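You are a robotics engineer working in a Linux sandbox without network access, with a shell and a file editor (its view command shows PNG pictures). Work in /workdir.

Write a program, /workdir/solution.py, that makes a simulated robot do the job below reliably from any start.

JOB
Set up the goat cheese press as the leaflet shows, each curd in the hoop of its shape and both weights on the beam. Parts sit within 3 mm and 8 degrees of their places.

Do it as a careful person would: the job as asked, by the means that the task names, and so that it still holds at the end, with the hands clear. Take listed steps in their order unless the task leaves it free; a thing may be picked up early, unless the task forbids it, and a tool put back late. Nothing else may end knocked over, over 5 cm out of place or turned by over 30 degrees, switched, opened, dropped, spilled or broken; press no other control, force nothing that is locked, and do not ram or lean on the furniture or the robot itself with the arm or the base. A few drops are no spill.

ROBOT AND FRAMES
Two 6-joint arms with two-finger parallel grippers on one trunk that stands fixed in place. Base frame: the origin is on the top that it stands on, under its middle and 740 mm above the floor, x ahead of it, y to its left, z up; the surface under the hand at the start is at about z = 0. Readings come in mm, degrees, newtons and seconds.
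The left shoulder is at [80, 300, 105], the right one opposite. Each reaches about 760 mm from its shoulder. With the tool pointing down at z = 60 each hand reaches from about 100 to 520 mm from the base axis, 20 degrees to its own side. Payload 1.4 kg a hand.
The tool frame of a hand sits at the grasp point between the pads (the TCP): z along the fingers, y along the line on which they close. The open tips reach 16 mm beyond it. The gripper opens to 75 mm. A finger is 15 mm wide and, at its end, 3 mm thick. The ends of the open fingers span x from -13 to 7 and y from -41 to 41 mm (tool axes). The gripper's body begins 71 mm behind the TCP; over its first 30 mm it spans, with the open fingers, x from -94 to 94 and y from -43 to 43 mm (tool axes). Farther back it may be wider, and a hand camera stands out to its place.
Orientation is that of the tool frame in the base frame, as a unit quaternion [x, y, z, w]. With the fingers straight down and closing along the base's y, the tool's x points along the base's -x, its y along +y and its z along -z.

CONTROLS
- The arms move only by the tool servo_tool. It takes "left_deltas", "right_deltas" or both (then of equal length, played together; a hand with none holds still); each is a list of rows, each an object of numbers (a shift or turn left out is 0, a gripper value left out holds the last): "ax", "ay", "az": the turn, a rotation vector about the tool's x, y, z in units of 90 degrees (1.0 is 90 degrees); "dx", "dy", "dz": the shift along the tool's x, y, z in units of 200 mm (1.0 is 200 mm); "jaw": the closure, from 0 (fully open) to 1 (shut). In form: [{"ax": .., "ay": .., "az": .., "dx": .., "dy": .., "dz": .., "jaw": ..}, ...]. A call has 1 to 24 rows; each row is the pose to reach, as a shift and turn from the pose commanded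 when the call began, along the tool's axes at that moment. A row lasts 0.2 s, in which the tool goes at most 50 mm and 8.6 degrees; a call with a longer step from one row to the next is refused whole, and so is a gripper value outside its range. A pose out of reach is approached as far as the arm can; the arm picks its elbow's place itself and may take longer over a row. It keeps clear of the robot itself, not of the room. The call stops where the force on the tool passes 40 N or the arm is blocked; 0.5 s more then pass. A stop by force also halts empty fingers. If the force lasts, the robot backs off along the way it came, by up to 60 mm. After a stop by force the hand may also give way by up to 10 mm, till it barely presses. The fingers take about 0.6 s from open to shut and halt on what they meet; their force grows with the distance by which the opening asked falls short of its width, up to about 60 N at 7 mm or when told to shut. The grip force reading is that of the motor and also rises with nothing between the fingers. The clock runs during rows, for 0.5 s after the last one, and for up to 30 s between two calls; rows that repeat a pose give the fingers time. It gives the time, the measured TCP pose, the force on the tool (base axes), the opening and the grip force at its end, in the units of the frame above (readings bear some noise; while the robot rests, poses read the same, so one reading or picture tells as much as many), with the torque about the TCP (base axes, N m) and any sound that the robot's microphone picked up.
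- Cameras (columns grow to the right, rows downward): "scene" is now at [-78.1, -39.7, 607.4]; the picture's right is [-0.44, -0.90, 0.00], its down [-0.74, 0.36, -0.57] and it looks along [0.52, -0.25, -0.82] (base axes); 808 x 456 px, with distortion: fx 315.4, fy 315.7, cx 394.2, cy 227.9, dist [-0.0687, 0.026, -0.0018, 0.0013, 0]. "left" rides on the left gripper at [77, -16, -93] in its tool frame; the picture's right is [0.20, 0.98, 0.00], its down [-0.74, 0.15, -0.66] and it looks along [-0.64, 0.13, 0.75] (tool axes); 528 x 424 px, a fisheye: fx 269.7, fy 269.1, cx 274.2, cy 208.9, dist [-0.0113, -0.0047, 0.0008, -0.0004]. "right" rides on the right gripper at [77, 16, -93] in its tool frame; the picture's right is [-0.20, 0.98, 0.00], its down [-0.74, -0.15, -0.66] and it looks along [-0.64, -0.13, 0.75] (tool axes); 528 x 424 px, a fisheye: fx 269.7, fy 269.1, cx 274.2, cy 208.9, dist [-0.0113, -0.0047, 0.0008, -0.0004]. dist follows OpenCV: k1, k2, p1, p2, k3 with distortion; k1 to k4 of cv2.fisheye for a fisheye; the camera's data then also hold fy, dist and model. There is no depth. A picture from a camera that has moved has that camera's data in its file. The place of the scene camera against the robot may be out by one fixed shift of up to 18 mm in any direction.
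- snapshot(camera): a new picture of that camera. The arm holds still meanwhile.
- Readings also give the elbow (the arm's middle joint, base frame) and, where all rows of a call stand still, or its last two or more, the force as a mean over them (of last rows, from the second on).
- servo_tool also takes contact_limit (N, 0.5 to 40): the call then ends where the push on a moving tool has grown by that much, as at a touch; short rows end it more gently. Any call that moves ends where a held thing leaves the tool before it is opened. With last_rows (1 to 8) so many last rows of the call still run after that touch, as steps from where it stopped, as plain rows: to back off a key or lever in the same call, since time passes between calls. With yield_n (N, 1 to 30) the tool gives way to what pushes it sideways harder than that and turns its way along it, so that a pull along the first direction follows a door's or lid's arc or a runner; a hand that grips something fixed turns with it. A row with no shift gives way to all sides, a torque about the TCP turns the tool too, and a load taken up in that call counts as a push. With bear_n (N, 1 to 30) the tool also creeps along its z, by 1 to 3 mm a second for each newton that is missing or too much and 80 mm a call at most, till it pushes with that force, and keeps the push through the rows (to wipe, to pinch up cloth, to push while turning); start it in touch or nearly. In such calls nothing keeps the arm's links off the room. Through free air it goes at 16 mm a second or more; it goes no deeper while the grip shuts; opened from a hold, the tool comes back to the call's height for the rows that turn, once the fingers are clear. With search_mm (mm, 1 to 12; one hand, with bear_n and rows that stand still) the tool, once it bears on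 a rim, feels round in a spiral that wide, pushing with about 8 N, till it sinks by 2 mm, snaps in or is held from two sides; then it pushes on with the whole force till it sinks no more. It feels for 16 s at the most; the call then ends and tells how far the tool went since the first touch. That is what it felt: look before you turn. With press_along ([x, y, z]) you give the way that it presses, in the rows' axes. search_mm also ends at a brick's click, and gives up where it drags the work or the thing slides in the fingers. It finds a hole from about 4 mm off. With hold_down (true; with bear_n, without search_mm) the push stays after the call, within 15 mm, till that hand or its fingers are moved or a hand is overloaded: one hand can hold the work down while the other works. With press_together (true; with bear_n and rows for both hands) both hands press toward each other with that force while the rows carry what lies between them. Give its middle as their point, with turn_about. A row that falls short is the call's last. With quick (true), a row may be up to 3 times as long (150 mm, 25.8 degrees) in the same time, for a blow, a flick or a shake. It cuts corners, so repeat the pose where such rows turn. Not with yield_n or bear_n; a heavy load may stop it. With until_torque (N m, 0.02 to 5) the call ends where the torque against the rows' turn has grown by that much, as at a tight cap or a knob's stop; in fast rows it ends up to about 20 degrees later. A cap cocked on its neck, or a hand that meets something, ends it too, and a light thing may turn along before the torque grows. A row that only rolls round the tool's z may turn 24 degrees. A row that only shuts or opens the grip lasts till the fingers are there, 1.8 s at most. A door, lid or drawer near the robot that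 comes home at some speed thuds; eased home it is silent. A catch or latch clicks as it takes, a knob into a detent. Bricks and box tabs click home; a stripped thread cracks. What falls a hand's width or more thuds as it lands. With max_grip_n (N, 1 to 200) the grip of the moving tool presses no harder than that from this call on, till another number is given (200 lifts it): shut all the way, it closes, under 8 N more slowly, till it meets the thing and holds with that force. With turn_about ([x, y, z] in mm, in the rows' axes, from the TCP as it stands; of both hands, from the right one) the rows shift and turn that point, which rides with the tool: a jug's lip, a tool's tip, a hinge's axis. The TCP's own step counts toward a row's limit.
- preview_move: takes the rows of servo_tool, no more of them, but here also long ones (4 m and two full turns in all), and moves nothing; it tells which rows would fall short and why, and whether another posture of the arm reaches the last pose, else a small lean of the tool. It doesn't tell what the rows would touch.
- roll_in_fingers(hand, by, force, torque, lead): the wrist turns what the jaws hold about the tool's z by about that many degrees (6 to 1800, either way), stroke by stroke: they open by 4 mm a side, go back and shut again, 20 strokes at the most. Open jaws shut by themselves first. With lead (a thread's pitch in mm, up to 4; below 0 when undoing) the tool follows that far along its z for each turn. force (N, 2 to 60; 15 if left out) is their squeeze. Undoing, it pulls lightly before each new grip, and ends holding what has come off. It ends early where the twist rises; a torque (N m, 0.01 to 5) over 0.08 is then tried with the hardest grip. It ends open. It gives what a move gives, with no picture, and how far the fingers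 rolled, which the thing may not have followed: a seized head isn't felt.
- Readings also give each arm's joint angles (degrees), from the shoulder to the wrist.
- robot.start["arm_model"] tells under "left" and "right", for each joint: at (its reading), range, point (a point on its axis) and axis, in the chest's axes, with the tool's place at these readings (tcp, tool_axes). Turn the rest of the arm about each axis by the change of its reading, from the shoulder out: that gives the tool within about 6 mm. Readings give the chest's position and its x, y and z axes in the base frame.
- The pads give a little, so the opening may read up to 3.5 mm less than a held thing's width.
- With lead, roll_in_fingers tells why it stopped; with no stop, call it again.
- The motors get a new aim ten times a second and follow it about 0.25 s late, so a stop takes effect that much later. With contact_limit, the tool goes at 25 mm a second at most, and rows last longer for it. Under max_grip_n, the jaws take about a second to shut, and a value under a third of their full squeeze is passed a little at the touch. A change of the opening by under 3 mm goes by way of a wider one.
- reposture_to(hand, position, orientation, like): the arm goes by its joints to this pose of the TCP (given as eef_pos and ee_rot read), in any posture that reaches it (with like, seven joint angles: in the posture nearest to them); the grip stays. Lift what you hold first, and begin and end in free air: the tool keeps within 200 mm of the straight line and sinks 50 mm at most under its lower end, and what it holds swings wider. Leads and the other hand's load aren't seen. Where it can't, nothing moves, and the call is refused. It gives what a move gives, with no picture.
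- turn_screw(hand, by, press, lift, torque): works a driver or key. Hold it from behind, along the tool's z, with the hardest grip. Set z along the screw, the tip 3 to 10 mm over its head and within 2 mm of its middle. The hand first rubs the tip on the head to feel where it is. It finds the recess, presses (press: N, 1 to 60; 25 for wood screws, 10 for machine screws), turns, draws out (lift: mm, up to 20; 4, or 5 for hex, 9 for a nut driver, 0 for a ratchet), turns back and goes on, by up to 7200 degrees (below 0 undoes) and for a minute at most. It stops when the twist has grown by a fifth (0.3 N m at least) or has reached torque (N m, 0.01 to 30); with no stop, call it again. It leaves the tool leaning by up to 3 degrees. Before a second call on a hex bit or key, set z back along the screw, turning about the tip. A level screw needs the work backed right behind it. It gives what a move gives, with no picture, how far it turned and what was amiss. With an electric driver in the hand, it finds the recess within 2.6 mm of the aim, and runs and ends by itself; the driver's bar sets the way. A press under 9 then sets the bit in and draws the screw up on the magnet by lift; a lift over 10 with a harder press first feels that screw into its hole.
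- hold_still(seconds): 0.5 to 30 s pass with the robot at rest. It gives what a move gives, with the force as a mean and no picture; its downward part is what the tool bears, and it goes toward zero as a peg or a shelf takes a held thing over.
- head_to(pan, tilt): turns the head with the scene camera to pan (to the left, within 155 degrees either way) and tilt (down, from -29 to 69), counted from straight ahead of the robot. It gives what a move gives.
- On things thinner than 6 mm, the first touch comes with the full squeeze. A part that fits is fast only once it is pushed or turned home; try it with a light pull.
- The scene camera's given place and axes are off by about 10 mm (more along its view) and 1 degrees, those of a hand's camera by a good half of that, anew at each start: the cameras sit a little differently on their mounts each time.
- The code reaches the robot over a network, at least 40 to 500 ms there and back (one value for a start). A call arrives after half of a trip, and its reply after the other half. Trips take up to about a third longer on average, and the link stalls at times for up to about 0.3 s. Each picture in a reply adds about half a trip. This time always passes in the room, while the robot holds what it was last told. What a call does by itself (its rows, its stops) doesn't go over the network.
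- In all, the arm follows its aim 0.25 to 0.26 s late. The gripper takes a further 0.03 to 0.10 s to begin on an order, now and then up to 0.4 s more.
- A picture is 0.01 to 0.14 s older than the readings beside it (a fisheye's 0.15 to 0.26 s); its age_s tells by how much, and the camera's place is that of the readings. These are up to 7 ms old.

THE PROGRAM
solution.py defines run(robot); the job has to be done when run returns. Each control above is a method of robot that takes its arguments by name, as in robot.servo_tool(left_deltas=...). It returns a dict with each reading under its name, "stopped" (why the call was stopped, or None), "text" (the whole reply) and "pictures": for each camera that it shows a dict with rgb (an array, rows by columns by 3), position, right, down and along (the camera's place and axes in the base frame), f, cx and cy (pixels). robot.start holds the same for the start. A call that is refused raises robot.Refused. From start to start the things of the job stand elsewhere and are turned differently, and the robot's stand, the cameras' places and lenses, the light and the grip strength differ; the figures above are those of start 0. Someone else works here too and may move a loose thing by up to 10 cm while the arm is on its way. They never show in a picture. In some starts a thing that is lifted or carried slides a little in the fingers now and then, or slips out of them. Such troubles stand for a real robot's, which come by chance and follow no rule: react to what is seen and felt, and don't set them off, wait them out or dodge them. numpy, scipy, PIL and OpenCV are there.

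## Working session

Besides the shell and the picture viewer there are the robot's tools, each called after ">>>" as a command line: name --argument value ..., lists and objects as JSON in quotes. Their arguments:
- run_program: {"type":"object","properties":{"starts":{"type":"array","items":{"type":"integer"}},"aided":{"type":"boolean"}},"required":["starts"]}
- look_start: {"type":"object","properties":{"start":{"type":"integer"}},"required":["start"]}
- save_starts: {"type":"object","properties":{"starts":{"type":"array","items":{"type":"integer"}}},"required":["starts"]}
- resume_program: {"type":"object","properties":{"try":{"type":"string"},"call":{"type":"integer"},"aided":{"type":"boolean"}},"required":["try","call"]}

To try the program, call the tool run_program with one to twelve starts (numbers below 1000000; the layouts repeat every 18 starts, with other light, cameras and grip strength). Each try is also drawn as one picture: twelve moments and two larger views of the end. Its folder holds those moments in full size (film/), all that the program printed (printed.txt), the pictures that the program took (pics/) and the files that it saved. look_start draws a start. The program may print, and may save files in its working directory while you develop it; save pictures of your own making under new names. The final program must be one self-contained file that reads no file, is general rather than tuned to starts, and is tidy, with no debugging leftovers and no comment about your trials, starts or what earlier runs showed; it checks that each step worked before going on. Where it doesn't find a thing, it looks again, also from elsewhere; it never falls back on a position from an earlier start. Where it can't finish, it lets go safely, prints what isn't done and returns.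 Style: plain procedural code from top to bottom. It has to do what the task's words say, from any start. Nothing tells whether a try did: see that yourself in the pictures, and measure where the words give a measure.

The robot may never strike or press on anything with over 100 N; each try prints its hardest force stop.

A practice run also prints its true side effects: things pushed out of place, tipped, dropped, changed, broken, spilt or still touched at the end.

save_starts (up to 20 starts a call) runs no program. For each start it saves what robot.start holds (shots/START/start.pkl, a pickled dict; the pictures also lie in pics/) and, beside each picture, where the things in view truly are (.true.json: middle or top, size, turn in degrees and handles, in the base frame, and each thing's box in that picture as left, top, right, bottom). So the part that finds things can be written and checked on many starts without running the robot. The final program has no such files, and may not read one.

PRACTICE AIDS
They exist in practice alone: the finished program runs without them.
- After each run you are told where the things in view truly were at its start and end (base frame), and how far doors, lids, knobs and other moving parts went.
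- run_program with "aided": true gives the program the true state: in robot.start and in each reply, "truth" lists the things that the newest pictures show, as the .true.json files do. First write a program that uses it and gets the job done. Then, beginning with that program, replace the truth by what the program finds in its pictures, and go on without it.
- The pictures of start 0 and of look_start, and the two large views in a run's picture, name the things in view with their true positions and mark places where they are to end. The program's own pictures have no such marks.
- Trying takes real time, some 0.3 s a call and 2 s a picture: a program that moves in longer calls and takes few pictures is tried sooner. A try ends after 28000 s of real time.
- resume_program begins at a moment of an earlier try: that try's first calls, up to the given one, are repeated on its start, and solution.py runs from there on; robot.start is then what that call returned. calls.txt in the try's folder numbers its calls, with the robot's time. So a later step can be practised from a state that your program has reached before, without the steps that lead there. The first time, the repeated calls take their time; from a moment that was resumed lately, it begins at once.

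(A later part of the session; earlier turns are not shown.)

>>> run_program --starts '[32,33,34,35,38,40]'

```text
start 32: the program ran to its end; ended at 748 s after 414 calls; force stops 0; side effects: none; picture: runs/015_start32/film.png
truly, at the start (base frame, mm): cheese press base middle [289.0, -292.0, 76.0], turned -88.0 degrees; whey tray middle [502.0, -136.0, 8.0], turned -87.0 degrees; round drain plate middle [161.0, -44.0, 8.0], turned -114.0 degrees; round cheese hoop middle [277.0, -593.0, 25.0], turned -96.0 degrees; round curd middle [308.0, -745.0, 23.0], turned -79.0 degrees; round follower middle [326.0, 32.0, 20.0], turned -86.0 degrees; oval drain plate middle [173.0, -466.0, 8.0], turned -114.0 degrees; oval cheese hoop middle [230.0, 60.0, 25.0], turned -128.0 degrees; oval curd middle [393.0, -739.0, 23.0], turned -95.0 degrees; oval follower middle [350.0, -593.0, 20.0], turned -94.0 degrees; square drain plate middle [355.0, -68.0, 8.0], turned -102.0 degrees; square cheese hoop middle [274.0, -511.0, 25.0], turned -72.0 degrees; square curd middle [223.0, -750.0, 23.0], turned -82.0 degrees; square follower middle [422.0, 63.0, 20.0], turned -56.0 degrees; press beam middle [442.0, -436.0, 20.0], turned -84.0 degrees; iron weight middle [528.0, 75.0, 16.0], turned -80.0 degrees
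truly, at the end (base frame, mm): cheese press base middle [289.0, -292.0, 76.0], turned -88.0 degrees; whey tray middle [288.0, -292.0, 30.0], turned -88.0 degrees; round drain plate middle [285.0, -215.0, 33.0], turned 139.0 degrees; round cheese hoop middle [286.0, -215.0, 58.0], turned -64.0 degrees; round follower middle [286.0, -215.0, 91.0], turned -116.0 degrees; oval drain plate middle [288.0, -294.0, 33.0], turned 92.0 degrees; oval cheese hoop middle [288.0, -293.0, 58.0], turned 92.0 degrees; oval follower middle [289.0, -293.0, 91.0], turned -87.0 degrees; square drain plate middle [292.0, -370.0, 33.0], turned -178.0 degrees; square cheese hoop middle [292.0, -370.0, 58.0], turned 92.0 degrees; square follower middle [293.0, -370.0, 91.0], turned -88.0 degrees; press beam middle [290.0, -292.0, 131.0], turned -88.0 degrees; iron weight middle [528.0, 75.0, 16.0], turned -80.0 degrees; iron weight middle [546.0, -384.0, 16.0], turned -117.0 degrees; cheese press leaflet middle [679.0, -118.0, 133.0], turned -89.0 degrees
Not done: first weight, second weight

start 33: the program ran to its end; ended at 833 s after 507 calls; force stops 0; side effects: none; picture: runs/015_start33/film.png
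truly, at the start (base frame, mm): cheese press base middle [271.0, -282.0, 76.0], turned -76.0 degrees; whey tray middle [461.0, -165.0, 8.0], turned -80.0 degrees; round drain plate middle [249.0, -54.0, 8.0], turned -106.0 degrees; round cheese hoop middle [177.0, -552.0, 25.0], turned -99.0 degrees; round curd middle [302.0, -745.0, 23.0], turned -109.0 degrees; round follower middle [247.0, 33.0, 20.0], turned -56.0 degrees; oval drain plate middle [262.0, -511.0, 8.0], turned -115.0 degrees; oval cheese hoop middle [146.0, 12.0, 25.0], turned -65.0 degrees; oval curd middle [378.0, -782.0, 23.0], turned -125.0 degrees; oval follower middle [350.0, -600.0, 20.0], turned -95.0 degrees; square drain plate middle [341.0, -41.0, 8.0], turned -83.0 degrees; square cheese hoop middle [360.0, -502.0, 25.0], turned -90.0 degrees; square curd middle [225.0, -708.0, 23.0], turned -112.0 degrees; square follower middle [345.0, 114.0, 20.0], turned -64.0 degrees; press beam middle [430.0, -469.0, 20.0], turned -89.0 degrees; iron weight middle [436.0, 51.0, 16.0], turned -86.0 degrees
truly, at the end (base frame, mm): cheese press base middle [271.0, -282.0, 76.0], turned -76.0 degrees; whey tray middle [271.0, -282.0, 29.0], turned -76.0 degrees; round drain plate middle [252.0, -207.0, 33.0], turned 168.0 degrees; round cheese hoop middle [252.0, -207.0, 58.0], turned -55.0 degrees; round follower middle [252.0, -207.0, 91.0], turned -87.0 degrees; oval drain plate middle [271.0, -283.0, 33.0], turned 104.0 degrees; oval cheese hoop middle [270.0, -283.0, 58.0], turned 104.0 degrees; oval follower middle [270.0, -283.0, 91.0], turned -76.0 degrees; square drain plate middle [289.0, -358.0, 33.0], turned -167.0 degrees; square cheese hoop middle [289.0, -357.0, 58.0], turned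 13.0 degrees; square follower middle [289.0, -357.0, 91.0], turned -167.0 degrees; press beam middle [271.0, -281.0, 131.0], turned -76.0 degrees; iron weight middle [260.0, -238.0, 142.0], turned -121.0 degrees; iron weight middle [281.0, -324.0, 142.0], turned -51.0 degrees; cheese press leaflet middle [680.0, -32.0, 133.0], turned -87.0 degrees

start 34: the program ran to its end; ended at 821 s after 470 calls; force stops 0; side effects: none; picture: runs/015_start34/film.png
truly, at the start (base frame, mm): cheese press base middle [312.0, -269.0, 76.0], turned -92.0 degrees; whey tray middle [447.0, -96.0, 8.0], turned -90.0 degrees; round drain plate middle [217.0, -57.0, 8.0], turned -87.0 degrees; round cheese hoop middle [142.0, -543.0, 25.0], turned -121.0 degrees; round curd middle [344.0, -726.0, 23.0], turned -84.0 degrees; round follower middle [342.0, 46.0, 20.0], turned -108.0 degrees; oval drain plate middle [158.0, -449.0, 8.0], turned -103.0 degrees; oval cheese hoop middle [243.0, 46.0, 25.0], turned -109.0 degrees; oval curd middle [429.0, -728.0, 23.0], turned -100.0 degrees; oval follower middle [328.0, -584.0, 20.0], turned -97.0 degrees; square drain plate middle [339.0, -41.0, 8.0], turned -86.0 degrees; square cheese hoop middle [285.0, -480.0, 25.0], turned -89.0 degrees; square curd middle [259.0, -724.0, 23.0], turned -87.0 degrees; square follower middle [311.0, 173.0, 20.0], turned -81.0 degrees; press beam middle [460.0, -457.0, 20.0], turned -85.0 degrees; iron weight middle [450.0, 109.0, 16.0], turned -56.0 degrees
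truly, at the end (base frame, mm): cheese press base middle [312.0, -269.0, 76.0], turned -92.0 degrees; whey tray middle [311.0, -269.0, 29.0], turned -92.0 degrees; round drain plate middle [315.0, -191.0, 33.0], turned 164.0 degrees; round cheese hoop middle [315.0, -191.0, 58.0], turned -83.0 degrees; round follower middle [316.0, -191.0, 91.0], turned -139.0 degrees; oval drain plate middle [312.0, -270.0, 33.0], turned 88.0 degrees; oval cheese hoop middle [311.0, -270.0, 58.0], turned -92.0 degrees; oval follower middle [312.0, -270.0, 91.0], turned -91.0 degrees; square drain plate middle [309.0, -347.0, 33.0], turned 178.0 degrees; square cheese hoop middle [309.0, -347.0, 58.0], turned -3.0 degrees; square follower middle [310.0, -346.0, 91.0], turned 177.0 degrees; press beam middle [313.0, -269.0, 131.0], turned 88.0 degrees; iron weight middle [312.0, -314.0, 142.0], turned -104.0 degrees; iron weight middle [313.0, -224.0, 142.0], turned -57.0 degrees; cheese press leaflet middle [633.0, -98.0, 133.0], turned -87.0 degrees

start 35: the program ran to its end; ended at 840 s after 504 calls; force stops 0; side effects: none; picture: runs/015_start35/film.png
truly, at the start (base frame, mm): cheese press base middle [282.0, -291.0, 76.0], turned -82.0 degrees; whey tray middle [453.0, -115.0, 8.0], turned -89.0 degrees; round drain plate middle [150.0, -102.0, 8.0], turned -100.0 degrees; round cheese hoop middle [274.0, -597.0, 25.0], turned -72.0 degrees; round curd middle [278.0, -750.0, 23.0], turned -66.0 degrees; round follower middle [336.0, 45.0, 20.0], turned -81.0 degrees; oval drain plate middle [187.0, -538.0, 8.0], turned -99.0 degrees; oval cheese hoop middle [162.0, 23.0, 25.0], turned -69.0 degrees; oval curd middle [359.0, -725.0, 23.0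], turned -82.0 degrees; oval follower middle [371.0, -601.0, 20.0], turned -87.0 degrees; square drain plate middle [346.0, -49.0, 8.0], turned -92.0 degrees; square cheese hoop middle [377.0, -515.0, 25.0], turned -113.0 degrees; square curd middle [197.0, -774.0, 23.0], turned -69.0 degrees; square follower middle [292.0, 180.0, 20.0], turned -65.0 degrees; press beam middle [468.0, -467.0, 20.0], turned -95.0 degrees; iron weight middle [477.0, 63.0, 16.0], turned -87.0 degrees
truly, at the end (base frame, mm): cheese press base middle [282.0, -291.0, 76.0], turned -82.0 degrees; whey tray middle [281.0, -291.0, 29.0], turned -82.0 degrees; round drain plate middle [270.0, -214.0, 33.0], turned 152.0 degrees; round cheese hoop middle [270.0, -214.0, 58.0], turned -39.0 degrees; round follower middle [271.0, -214.0, 91.0], turned -104.0 degrees; oval drain plate middle [282.0, -292.0, 33.0], turned -83.0 degrees; oval cheese hoop middle [282.0, -292.0, 58.0], turned 97.0 degrees; oval curd middle [281.0, -292.0, 56.0], turned -84.0 degrees; oval follower middle [282.0, -292.0, 91.0], turned -83.0 degrees; square drain plate middle [291.0, -368.0, 33.0], turned -172.0 degrees; square cheese hoop middle [291.0, -368.0, 58.0], turned 8.0 degrees; square follower middle [291.0, -368.0, 91.0], turned -171.0 degrees; press beam middle [283.0, -291.0, 131.0], turned -82.0 degrees; iron weight middle [288.0, -335.0, 142.0], turned -142.0 degrees; iron weight middle [277.0, -246.0, 142.0], turned -37.0 degrees; cheese press leaflet middle [648.0, -66.0, 133.0], turned -84.0 degrees

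start 38: the program ran to its end; ended at 894 s after 472 calls; force stops 0; side effects: none; picture: runs/015_start38/film.png
truly, at the start (base frame, mm): cheese press base middle [317.0, -296.0, 76.0], turned -90.0 degrees; whey tray middle [455.0, -119.0, 8.0], turned -93.0 degrees; round drain plate middle [159.0, -110.0, 8.0], turned -97.0 degrees; round cheese hoop middle [199.0, -617.0, 25.0], turned -51.0 degrees; round follower middle [265.0, 51.0, 20.0], turned -90.0 degrees; oval drain plate middle [187.0, -435.0, 8.0], turned -78.0 degrees; oval cheese hoop middle [176.0, 62.0, 25.0], turned -108.0 degrees; oval curd middle [497.0, -751.0, 23.0], turned -111.0 degrees; oval follower middle [325.0, -608.0, 20.0], turned -82.0 degrees; square drain plate middle [337.0, -60.0, 8.0], turned -91.0 degrees; square cheese hoop middle [330.0, -511.0, 25.0], turned -76.0 degrees; square follower middle [369.0, 117.0, 20.0], turned -88.0 degrees; press beam middle [443.0, -437.0, 20.0], turned -84.0 degrees; iron weight middle [467.0, 111.0, 16.0], turned -104.0 degrees; iron weight middle [560.0, -409.0, 16.0], turned -114.0 degrees; curd board middle [414.0, -734.0, 4.0], turned -102.0 degrees
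truly, at the end (base frame, mm): cheese press base middle [317.0, -296.0, 76.0], turned -90.0 degrees; whey tray middle [316.0, -297.0, 29.0], turned -90.0 degrees; round drain plate middle [316.0, -218.0, 33.0], turned 160.0 degrees; round cheese hoop middle [316.0, -218.0, 58.0], turned -14.0 degrees; round follower middle [316.0, -218.0, 91.0], turned -130.0 degrees; oval drain plate middle [315.0, -298.0, 33.0], turned 89.0 degrees; oval cheese hoop middle [316.0, -297.0, 58.0], turned -91.0 degrees; oval follower middle [315.0, -298.0, 91.0], turned -91.0 degrees; square drain plate middle [316.0, -375.0, 33.0], turned 180.0 degrees; square cheese hoop middle [316.0, -375.0, 58.0], turned -1.0 degrees; square follower middle [317.0, -375.0, 91.0], turned 179.0 degrees; press beam middle [318.0, -295.0, 131.0], turned -90.0 degrees; iron weight middle [318.0, -340.0, 142.0], turned -170.0 degrees; iron weight middle [318.0, -250.0, 142.0], turned -86.0 degrees; cheese press leaflet middle [660.0, -120.0, 133.0], turned -82.0 degrees

start 40: the program ran to its end; ended at 911 s after 507 calls; force stops 0; side effects: none; picture: runs/015_start40/film.png
truly, at the start (base frame, mm): cheese press base middle [280.0, -291.0, 76.0], turned -84.0 degrees; whey tray middle [465.0, -113.0, 8.0], turned -88.0 degrees; round drain plate middle [237.0, -60.0, 8.0], turned -85.0 degrees; round cheese hoop middle [193.0, -632.0, 25.0], turned -66.0 degrees; round curd middle [436.0, -726.0, 23.0], turned -78.0 degrees; round follower middle [348.0, 51.0, 20.0], turned -58.0 degrees; oval drain plate middle [257.0, -508.0, 8.0], turned -98.0 degrees; oval cheese hoop middle [152.0, -48.0, 25.0], turned -108.0 degrees; oval curd middle [521.0, -719.0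, 23.0], turned -94.0 degrees; oval follower middle [331.0, -612.0, 20.0], turned -98.0 degrees; square drain plate middle [355.0, -56.0, 8.0], turned -79.0 degrees; square cheese hoop middle [340.0, -516.0, 25.0], turned -61.0 degrees; square curd middle [351.0, -733.0, 23.0], turned -81.0 degrees; square follower middle [360.0, 131.0, 20.0], turned -80.0 degrees; press beam middle [431.0, -456.0, 20.0], turned -94.0 degrees; iron weight middle [458.0, 93.0, 16.0], turned -77.0 degrees
truly, at the end (base frame, mm): cheese press base middle [280.0, -291.0, 76.0], turned -84.0 degrees; whey tray middle [279.0, -291.0, 29.0], turned -84.0 degrees; round drain plate middle [271.0, -214.0, 33.0], turned 177.0 degrees; round cheese hoop middle [271.0, -214.0, 58.0], turned -27.0 degrees; round follower middle [271.0, -214.0, 91.0], turned -88.0 degrees; oval drain plate middle [280.0, -292.0, 33.0], turned -83.0 degrees; oval cheese hoop middle [280.0, -292.0, 58.0], turned 96.0 degrees; oval follower middle [280.0, -293.0, 91.0], turned -83.0 degrees; square drain plate middle [287.0, -369.0, 33.0], turned -174.0 degrees; square cheese hoop middle [288.0, -369.0, 58.0], turned 6.0 degrees; square follower middle [287.0, -369.0, 91.0], turned -174.0 degrees; press beam middle [280.0, -292.0, 131.0], turned -83.0 degrees; iron weight middle [284.0, -336.0, 142.0], turned 77.0 degrees; iron weight middle [274.0, -247.0, 142.0], turned -63.0 degrees; cheese press leaflet middle [660.0, -77.0, 133.0], turned -87.0 degrees
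```

```bash
cd /workdir; cp solution.py old3/solution_015.py; tail -45 runs/015_start32/calls.txt | awk '{printf "%s:%s:%s ", $1,$2,substr($4,1,4)}'; echo; ls runs/015_start32/pics | tail -4; cat runs/015_start32/printed.txt
```

```text
370:674.7:serv 371:675.8:serv 372:676.9:serv 373:678.0:serv 374:678.2:snap 375:680.5:serv 376:680.6:snap 377:682.5:serv 378:684.2:serv 379:686.1:serv 380:686.3:snap 381:688.3:serv 382:693.6:serv 383:693.8:snap 384:695.1:serv 385:697.3:serv 386:697.6:snap 387:698.9:serv 388:700.2:serv 389:701.5:serv 390:701.7:snap 391:711.5:serv 392:715.2:serv 393:715.4:snap 394:717.0:serv 395:718.1:serv 396:718.3:snap 397:721.7:serv 398:721.9:snap 399:723.4:serv 400:725.3:serv 401:726.2:serv 402:727.1:serv 403:727.3:snap 404:729.1:snap 405:732.9:serv 406:736.3:serv 407:736.4:snap 408:737.8:snap 409:739.1:snap 410:740.5:snap 411:742.2:snap 412:743.9:snap 413:745.6:snap 414:748.4:serv 
458_right.json
458_right.png
459_right.json
459_right.png
Not done: first weight, second weight
```

View /workdir/runs/015_start32/film.png

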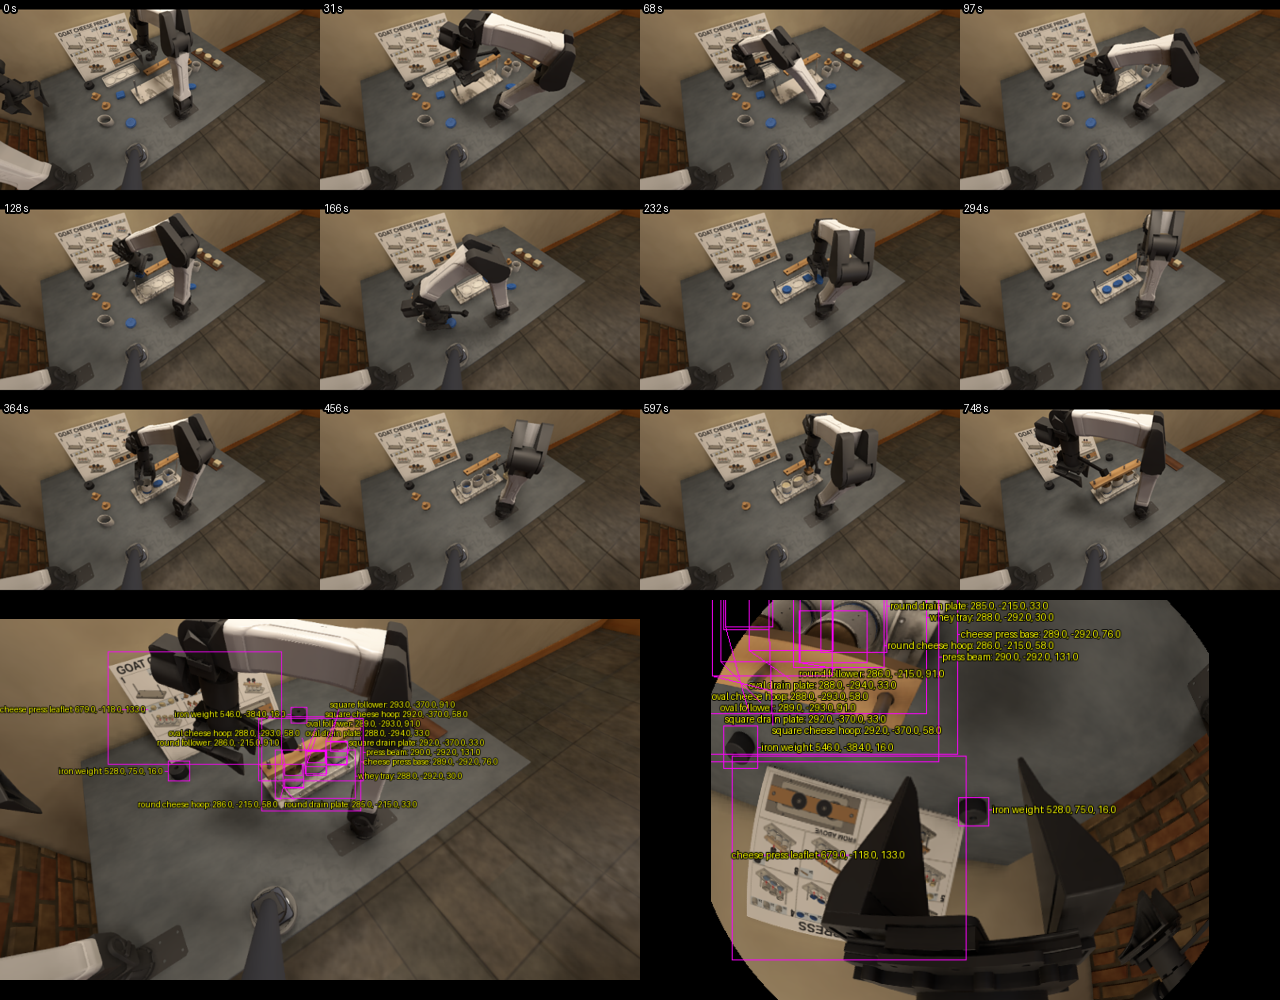

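```bash
cd /workdir; ls dev runs; wc -l dev/p*.py solution.py
```

```text
dev:
__pycache__
ba.py
ba0.pkl
ba1.pkl
ba2.py
ba3.pkl
ba3.py
bias.py
build.py
col.py
d1.py
d2.py
d3.py
dbg.py
ed.py
err.py
fing.py
kin.py
lg.sh
lib0.py
lk.py
old1
p1_geom.py
p2_see.py
p3_plan.py
p4_job.py
rect.py
rep.sh
show.py
stub.py
stub_cheat.py
t_carry.py
t_plan.py
t_seat.py
t_see.py
t_tray.py
tri.py
vis0.py
vis1.py
z2.py
zoom.py

runs:
002_start1
003_start0
004_start0
005_start1
005_start2
005_start3
006_start0
006_start1
007_start0
007_start1
007_start2
008_start0
008_start2
008_start3
008_start4
009_start0
010_start0
011_start0
011_start3
011_start5
011_start6
011_start7
011_start8
012_start0
012_start3
012_start5
012_start6
012_start7
012_start8
013_start19
013_start27
013_start28
013_start29
013_start30
013_start31
014_start19
015_start32
015_start33
015_start34
015_start35
015_start38
015_start40
   429 dev/p1_geom.py
   464 dev/p2_see.py
   290 dev/p3_plan.py
   566 dev/p4_job.py
  1746 solution.py
  3495 total
```

```bash
cd /workdir; cat dev/p3_plan.py
```

```text
from p2_see import *


# ---------------------------------------------------------------- room and reach

def hand_pose(position, heading, tilt):
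    """The tool with level closing line, its camera side away from the heading and its fingers tilted to it."""
    heading, tilt = np.broadcast_arrays(heading, tilt)
    return pose(turn(heading[..., None] * UP) @ turn(tilt[..., None] * [0, -1, 0]) @ TOOL_DOWN, position)


def gaps_to_things(W, points, radii, but, steep):
    """Distances of balls from the table and the things on it. Height above a thing counts steep times."""
    steep = np.broadcast_to(steep, len(points))
    gaps = (points[:, 2] - radii) * steep
    for name, T in W['poses'].items():
        if name == W['held'] or name in but:
            continue
        model, local = MODELS[name], carry(inverse(T), points)
        near = np.flatnonzero((np.hypot(*local[:, :2].T) < model['radius'] + 45 + radii)
                              & (local[:, 2] < model['height'] + 45 + radii))
        for solid in model['solids']:
            out = local[near] @ solid['planes'][:, :3].T + solid['planes'][:, 3] + 0.4
            side, over = out[:, :-2].max(1), out[:, -2:].max(1)
            if solid['hole'] is not None:
                side = np.maximum(side, 0.4 - (local[near] @ solid['hole'][:, :3].T + solid['hole'][:, 3]).max(1))
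            gap = np.hypot(np.maximum(side, 0), np.maximum(over, 0)) + np.minimum(np.maximum(side, over), 0)
            gaps[near] = np.minimum(gaps[near], np.maximum(gap - radii[near], (over - radii[near]) * steep[near]))
    return gaps


def gaps_to_segment(points, a, b):
    along = np.clip(((points - a) * (b - a)).sum(-1) / ((b - a) ** 2).sum(-1), 0, 1)
    return np.linalg.norm(points - a - along[..., None] * (b - a), axis=-1)


def clearance(W, tools, opening, but=(), steep=1, load=None):
    """How far hand, arm and load keep from all things and from the robot, for each tool pose."""
    balls = gripper_balls(opening)
    hand = carry(tools, balls[:, :3])
    shoulder, elbow, joint, wrist = np.moveaxis(forward(W['arm'], joints_for(W['arm'], tools)[0])[1], 1, 0)
    own = np.minimum.reduce([gaps_to_segment(hand, W['arm']['foot'], W['arm']['foot'] + UP * 40) - 84,
                             gaps_to_segment(hand, shoulder[:, None], elbow[:, None]) - 50,
                             np.hypot(hand[..., 0], hand[..., 1]) - 60]) - balls[:, 3]
    forearm = [joint + (elbow - joint) * k for k in (0, 0.2, 0.4, 0.6)]
    upper_arm = [shoulder + (elbow - shoulder) * k for k in (0.5, 0.7, 0.87, 1)]
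    points = [hand, np.stack([wrist] + forearm + upper_arm, 1)]
    radii = [balls[:, 3], [36] * 5 + [55, 68, 78, 74]]
    if load is not None:
        points.append(carry(tools, load))
        radii.append(np.zeros(len(load)))
        own = np.hstack([own, gaps_to_segment(points[-1], W['arm']['foot'], W['arm']['foot'] + UP * 100) - 48])
    points, radii = np.concatenate(points, 1), np.tile(np.concatenate(radii), len(tools))
    gaps = gaps_to_things(W, points.reshape(-1, 3), radii, but, np.where(radii < 3.5, steep, 1)).reshape(len(tools), -1)
    return np.minimum(gaps.min(1), own.min(1))


def load_points(W):
    return carry(W['poses'][W['held']], MODELS[W['held']]['skin']) if W['held'] else None


def leaned_to_reach(W, tools, room=2.5 * DEG, pivot=np.zeros(3), axis=None):
    """Tool poses leaned outward as little as brings them within reach, and the leans (inf: no lean does).

    They turn about a pivot in the tool frame, round the given axis or else square to the way out."""
    tools, leaned = tools.copy(), np.full(len(tools), np.inf)
    axes = np.cross(unit((tools[:, :3, 3] - W['arm']['foot']) * [1, 1, 0]), UP)
    axes = axes if axis is None else np.sign(axes @ axis)[:, None] * axis
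    for leans in np.split(np.r_[0:10:0.5, 10:61] * DEG, [1, 26]):
        todo = np.flatnonzero(np.isinf(leaned))
        if len(todo):
            turns = turn((axes[todo, None] * leans[:, None]).reshape(-1, 3)).reshape(len(todo), -1, 3, 3)
            about = (tools[todo] @ pose(np.eye(3), pivot))[:, None]
            tries = pose(turns @ about[..., :3, :3], about[..., :3, 3]) @ pose(np.eye(3), -pivot)
            fits = joints_to_read(W, tries)[1] > np.broadcast_to(room, len(tools))[todo, None]
            tools[todo] = tries[np.arange(len(todo)), fits.argmax(1)]
            leaned[todo] = np.where(fits.any(1), leans[fits.argmax(1)], np.inf)
    return tools, leaned


# ---------------------------------------------------------------- ways

def polar(W, T):
    """A tool pose as radius, bearing and height round the arm's foot, and three angles from straight down."""
    x, y, _ = T[:3, 3] - W['arm']['foot']
    bearing = np.arctan2(y, x)
    angles = Rotation.from_matrix(turn(-bearing * UP) @ T[:3, :3] @ TOOL_DOWN).as_euler('ZYX')
    return np.r_[np.hypot(x, y), bearing, T[2, 3], angles]


def from_polar(W, c):
    axes = turn(c[..., 1:2] * UP) @ Rotation.from_euler('ZYX', c[..., 3:]).as_matrix() @ TOOL_DOWN
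    place = np.stack([c[..., 0] * np.cos(c[..., 1]), c[..., 0] * np.sin(c[..., 1]), c[..., 2]], -1)
    return pose(axes, place + W['arm']['foot'])


def leg_length(a, b):
    return np.linalg.norm((b - a) * [1, (a[0] + b[0]) / 2, 1, 130, 130, 130])


def try_way(W, keys, opening, margin):
    """The poses along a way through key points, and by how much their clearance beats the margin."""
    legs = [np.linspace(a, b, int(leg_length(a, b) / 12) + 2)[1:] for a, b in zip(keys, keys[1:])]
    tools = from_polar(W, np.vstack([keys[:1]] + legs))
    gone = np.r_[0, np.cumsum(np.linalg.norm(np.diff(tools[:, :3, 3], axis=0), axis=1))]
    rooms = joints_to_read(W, tools[[0, -1]])[1] - 1e-4
    rooms = np.minimum(rooms[0] + np.sqrt(gone) * 0.4 * DEG, rooms[1] + np.sqrt(gone[-1] - gone) * 0.4 * DEG)
    tools, leans = leaned_to_reach(W, tools, np.minimum(rooms, 2.5 * DEG))
    if np.isinf(leans).any():
        return tools, -1e3
    gaps = clearance(W, tools, opening, load=load_points(W))
    needed = np.minimum(margin, np.minimum(gaps[0] + 0.15 * gone, gaps[-1] + 0.15 * (gone[-1] - gone)) - 1.5)
    return tools, (gaps - needed).min()


def lowered(W, tools, opening):
    """A way with a load, brought as far down as is free so that a slip does little harm, and its price."""
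    feet = (tools @ W['poses'][W['held']])[:, 2, 3]
    lowest, waiting = feet.copy(), np.arange(1, len(tools) - 1)
    while len(waiting):
        lower = (np.ceil(lowest[waiting] / 8) - 1) * 8
        tries = lifted(tools[waiting], (lower - feet[waiting])[:, None])
        free = (clearance(W, tries, opening, load=load_points(W)) > 18) & (joints_to_read(W, tries)[1] > DEG)
        waiting = waiting[free]
        lowest[waiting] = lower[free]
    turns = np.linalg.norm(step_of(inverse(tools[:-1]) @ tools[1:])[:, 3:], axis=1)
    steps = np.hypot(np.linalg.norm(np.diff(tools[:, :2, 3], axis=0), axis=1), 130 * turns)
    apart = np.abs(np.subtract.outer(*[np.r_[0, np.cumsum(steps)]] * 2))
    widened = np.where(apart < 55, lowest, 0).max(1)
    bridged = np.where(apart < 45, widened, np.inf).min(1)
    heights = np.minimum((bridged - 1.5 * apart).max(1), feet)
    lengths = np.hypot(steps, np.diff(heights))
    return lifted(tools, (heights - feet)[:, None])[np.r_[True, lengths > 0.01]], lengths @ np.maximum(heights[1:], 35)


def ways_between(W, a, b, goal):
    """Key points of ways from a to b, those first that are short, and low with a load or high without."""
    ways = [(0, [a, b])] if leg_length(a, b) < 70 else []
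    low = min(a[2], b[2])
    for height in np.r_[low + np.array([20, 50, 75, 105]), 170, 195, 215] if W['held'] else (110, 150, 190, 215):
        up_a, up_b = (np.r_[c[:2], max(c[2], height), c[3:]] for c in (a, b))
        price = 3 * height if W['held'] else -0.5 * height
        ways.append((price, [a, up_a, up_b, b]))
        for share in (0, 0.25, 0.5, 0.75, 1):
            for radius in (150, 190, 240, 300, 360, 420):
                via = np.r_[radius, a[1] + (b[1] - a[1]) * share, height, a[3:] + (b[3:] - a[3:]) * share]
                ways.append((price + 40, [a, up_a, via, up_b, b]))
        for radius in (170, 300, 360, 420):
            ways.append((price + 80, [a, up_a, np.r_[radius, up_a[1], height, up_a[3:]],
                                      np.r_[radius, up_b[1], height, up_b[3:]], up_b, b]))
        for side in (-125, 125) if W['held'] else ():
            beside = polar(W, pose(goal[:3, :3], goal[:3, 3] + (goal @ W['poses'][W['held']])[:3, 1] * side))
            beside[2] = up_b[2]
            ways.append((price - 60, [a, up_a, beside, up_b, b]))
    return [keys for _, keys in sorted(ways, key=lambda way: way[0] + sum(map(leg_length, way[1], way[1][1:])))]


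def plan_way(W, goal, opening):
    """Tool poses along a free way, or along the least tight one. None if there is none."""
    margin = 13 if W['held'] else 18
    free, tight = [], (None, 6 - margin)
    for keys in ways_between(W, polar(W, tool_pose(W)), polar(W, goal), goal):
        tools, spare = try_way(W, keys, opening, margin)
        if spare < 0:
            tight = max(tight, (tools, spare), key=lambda way: way[1])
        elif not W['held'] or len(keys) == 2:
            return tools
        else:
            free.append(lowered(W, tools, opening))
            if len(free) == 8:
                break
    return min(free, key=lambda way: way[1])[0] if free else tight[0]


def viewpoint(W, point, nearest=165):
    """A free tool pose, little turned from the present one, from which the camera looks steeply down on a point."""
    swing, tilt, distance = np.array(np.meshgrid(np.arange(-180, 180, 20), (-15, 0, 15), nearest + np.arange(0, 180, 25))).reshape(3, -1)
    tools = hand_pose(np.zeros(3), yaw_of(tool_pose(W) @ pose(TOOL_DOWN, np.zeros(3))) + swing * DEG, tilt * DEG)
    seen = carry(W['mount'], np.outer(distance, unit(np.array([0, -0.4, 1]))))
    tools[:, :3, 3] = point - np.einsum('nij,nj->ni', tools[:, :3, :3], seen)
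    costs = np.abs(swing) / 40 + distance / 30 + tilt / 12 + 99 * (joints_to_read(W, tools)[1] < 3 * DEG)
    best = np.argsort(costs)[:120]
    return tools[best[(costs[best] + np.maximum(22 - clearance(W, tools[best], W['opening']), 0)).argmin()]]


# ---------------------------------------------------------------- grasps

# For each kind of part: how high over its foot the fingertips end, the squeeze in N, the gap
# on each side of it on the way in and on letting go, and how far it goes down into its seat while held.
GRIPS = {'tray': (6.5, 200, 7, 3.5, 8), 'plate': (7.6, 30, 7, 3.5, 4.5), 'hoop': (28.0, 20, 7, 3.5, 8),
         'curd': (14.0, 14, 8, 3.5, 12), 'follower': (19.0, 30, 9, 4, 12), 'beam': (2.8, 200, 8, 5, 41),
         'weight': (6.0, 200, 8, 4, 24)}
FINGERTIPS = np.array([(7, 0, 16.5), (-5, 0, 16)])
HOVER = 36.0


def kind_of(name):
    return name.split()[-1]


def holds_of(name):
    """Ways to hold a part: (place along its y, heading, width, height of the fingertips, drawback)."""
    kind, low = kind_of(name), GRIPS[kind_of(name)][0]
    around = np.arange(24) * 15 * DEG
    if kind == 'tray':
        return [(y, heading, 4, low, 0) for y in (-48.3, 48.3) for heading in (0, np.pi)]
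    if kind == 'beam':
        return [(0, heading, 48, low, 0) for heading in (0, np.pi)]
    if kind in ('weight', 'follower'):
        return [(0, heading, 54.7 if kind == 'weight' else 21.8, low, 0) for heading in around]
    a, b = np.array(SHAPES[name.split()[0]][:2]) - {'plate': 3.8, 'hoop': 0, 'curd': 4.4}[kind]
    if not name.startswith('oval'):
        return [(0, heading, 2 * a, low, 0) for heading in (around if name.startswith('round') else around[::6])]
    holds = []
    for heading in around[::6]:
        for skew in (0, -18 * DEG, 18 * DEG):
            width = 2 * np.hypot(a * np.sin(heading + skew), b * np.cos(heading + skew))
            holds.append((0, heading + skew, round(width, 1), low, 7 * (skew != 0) + 3 * (width > 55) + 6 * (width > 65)))
    return holds


def grasps_of(name):
    """Tool poses in a part's frame with the fingers round it, the widths between them and their drawbacks."""
    y, heading, width, low, drawback, tilt = np.array(
        [(*hold, tilt) for hold in holds_of(name) for tilt in range(-20, 51, 5)]).T
    tools = hand_pose(np.zeros(3), heading, tilt * DEG)
    tools[:, :3, 3] = -np.einsum('nij,nj->ni', tools[:, :3, :3], np.c_[0.5 + tilt / 30, 0 * tilt, 12 + 0 * tilt])
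    tools[:, 1, 3] += y
    tools[:, 2, 3] += low - carry(tools, FINGERTIPS)[..., 2].min(1)
    return tools, width, drawback + 0.11 * np.abs(tilt)


def backed_off(tools, height):
    """Tool poses drawn back along the fingers till they have risen by height."""
    return pose(tools[..., :3, :3], tools[..., :3, 3] + tools[..., :3, 2] * height / tools[..., 2, 2:3])


def lifted(tools, height):
    return pose(tools[..., :3, :3], tools[..., :3, 3] + UP * height)


def ease(W, name, stages, opening):
    """How easy it is for the hand to pass through stages of poses; below 0 it can't.

    Poses like those at which something went wrong count less."""
    _, first, index = np.unique(stages[0].reshape(-1, 16).round(2) + 0.0, axis=0, return_index=True, return_inverse=True)
    stages = [tools[first] for tools in stages]
    room = np.min([joints_to_read(W, tools)[1] for tools in stages], axis=0) / DEG
    scores, fit = np.full(len(room), -99.0), np.flatnonzero(room > 1)
    if len(fit):
        gap = np.min([clearance(W, tools[fit], opening, [name], 4) for tools in stages], axis=0)
        twist = np.abs(joints_for(W['arm'], stages[0][fit])[0][:, 5]) / DEG
        merit = 6 * np.log(np.clip(gap, 1, 16)) + 3 * np.log(np.minimum(room[fit], 8)) + (120 - twist) / 80
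        for failed in W['failed']:
            off = step_of(inverse(failed) @ stages[0][fit])
            merit *= np.where((np.linalg.norm(off[:, :3], axis=1) < 20) & (np.linalg.norm(off[:, 3:], axis=1) < 18 * DEG), 0.6, 1)
        scores[fit] = np.where(gap > 1.5, merit, gap - 50)
    return scores[index.ravel()]


def ease_of_setting(W, name, tools, clear, width):
    """How easy it is to set a part down with the tool at these poses, coming from clear above."""
    highest = lifted(tools, (clear + 6) if kind_of(name) != 'beam' else 8)
    opening = min(width + 2 * GRIPS[kind_of(name)][3], 75)
    return ease(W, name, [tools, (tools + highest) / 2, highest, backed_off(tools, 15)], opening)


def choose_grasp(W, name, goals, clear):
    """The best grasp (in the part's frame) and its width for bringing a part to one of some poses, or None."""
    tools, widths, drawbacks = grasps_of(name)
    scores = -drawbacks
    for width in np.unique(widths):
        same = np.flatnonzero(widths == width)
        picks = W['poses'][name] @ tools[same]
        stages = [picks, backed_off(picks, 18), backed_off(picks, HOVER), lifted(picks, 4)]
        taking = ease(W, name, stages, min(width + 2 * GRIPS[kind_of(name)][2], 75))
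        scores[same] += np.where(taking > 0, taking, -1e3)
        same = same[taking > 0]
        if len(same):
            places = (goals[None] @ tools[same, None]).reshape(-1, 4, 4)
            setting = ease_of_setting(W, name, places, clear, width).reshape(len(same), -1).max(1)
            scores[same] += np.where(setting > 0, 1.5 * setting, -1e3)
    best = scores.argmax()
    return (tools[best], widths[best]) if scores[best] > -100 else None


def turned_alike(name, T):
    """All poses in which a part looks as it does at T."""
    period = MODELS[name]['symmetry'] or 15 * DEG
    return T @ pose(turn(np.outer(np.arange(0, 2 * np.pi - 1e-3, period), UP)), np.zeros(3))
```

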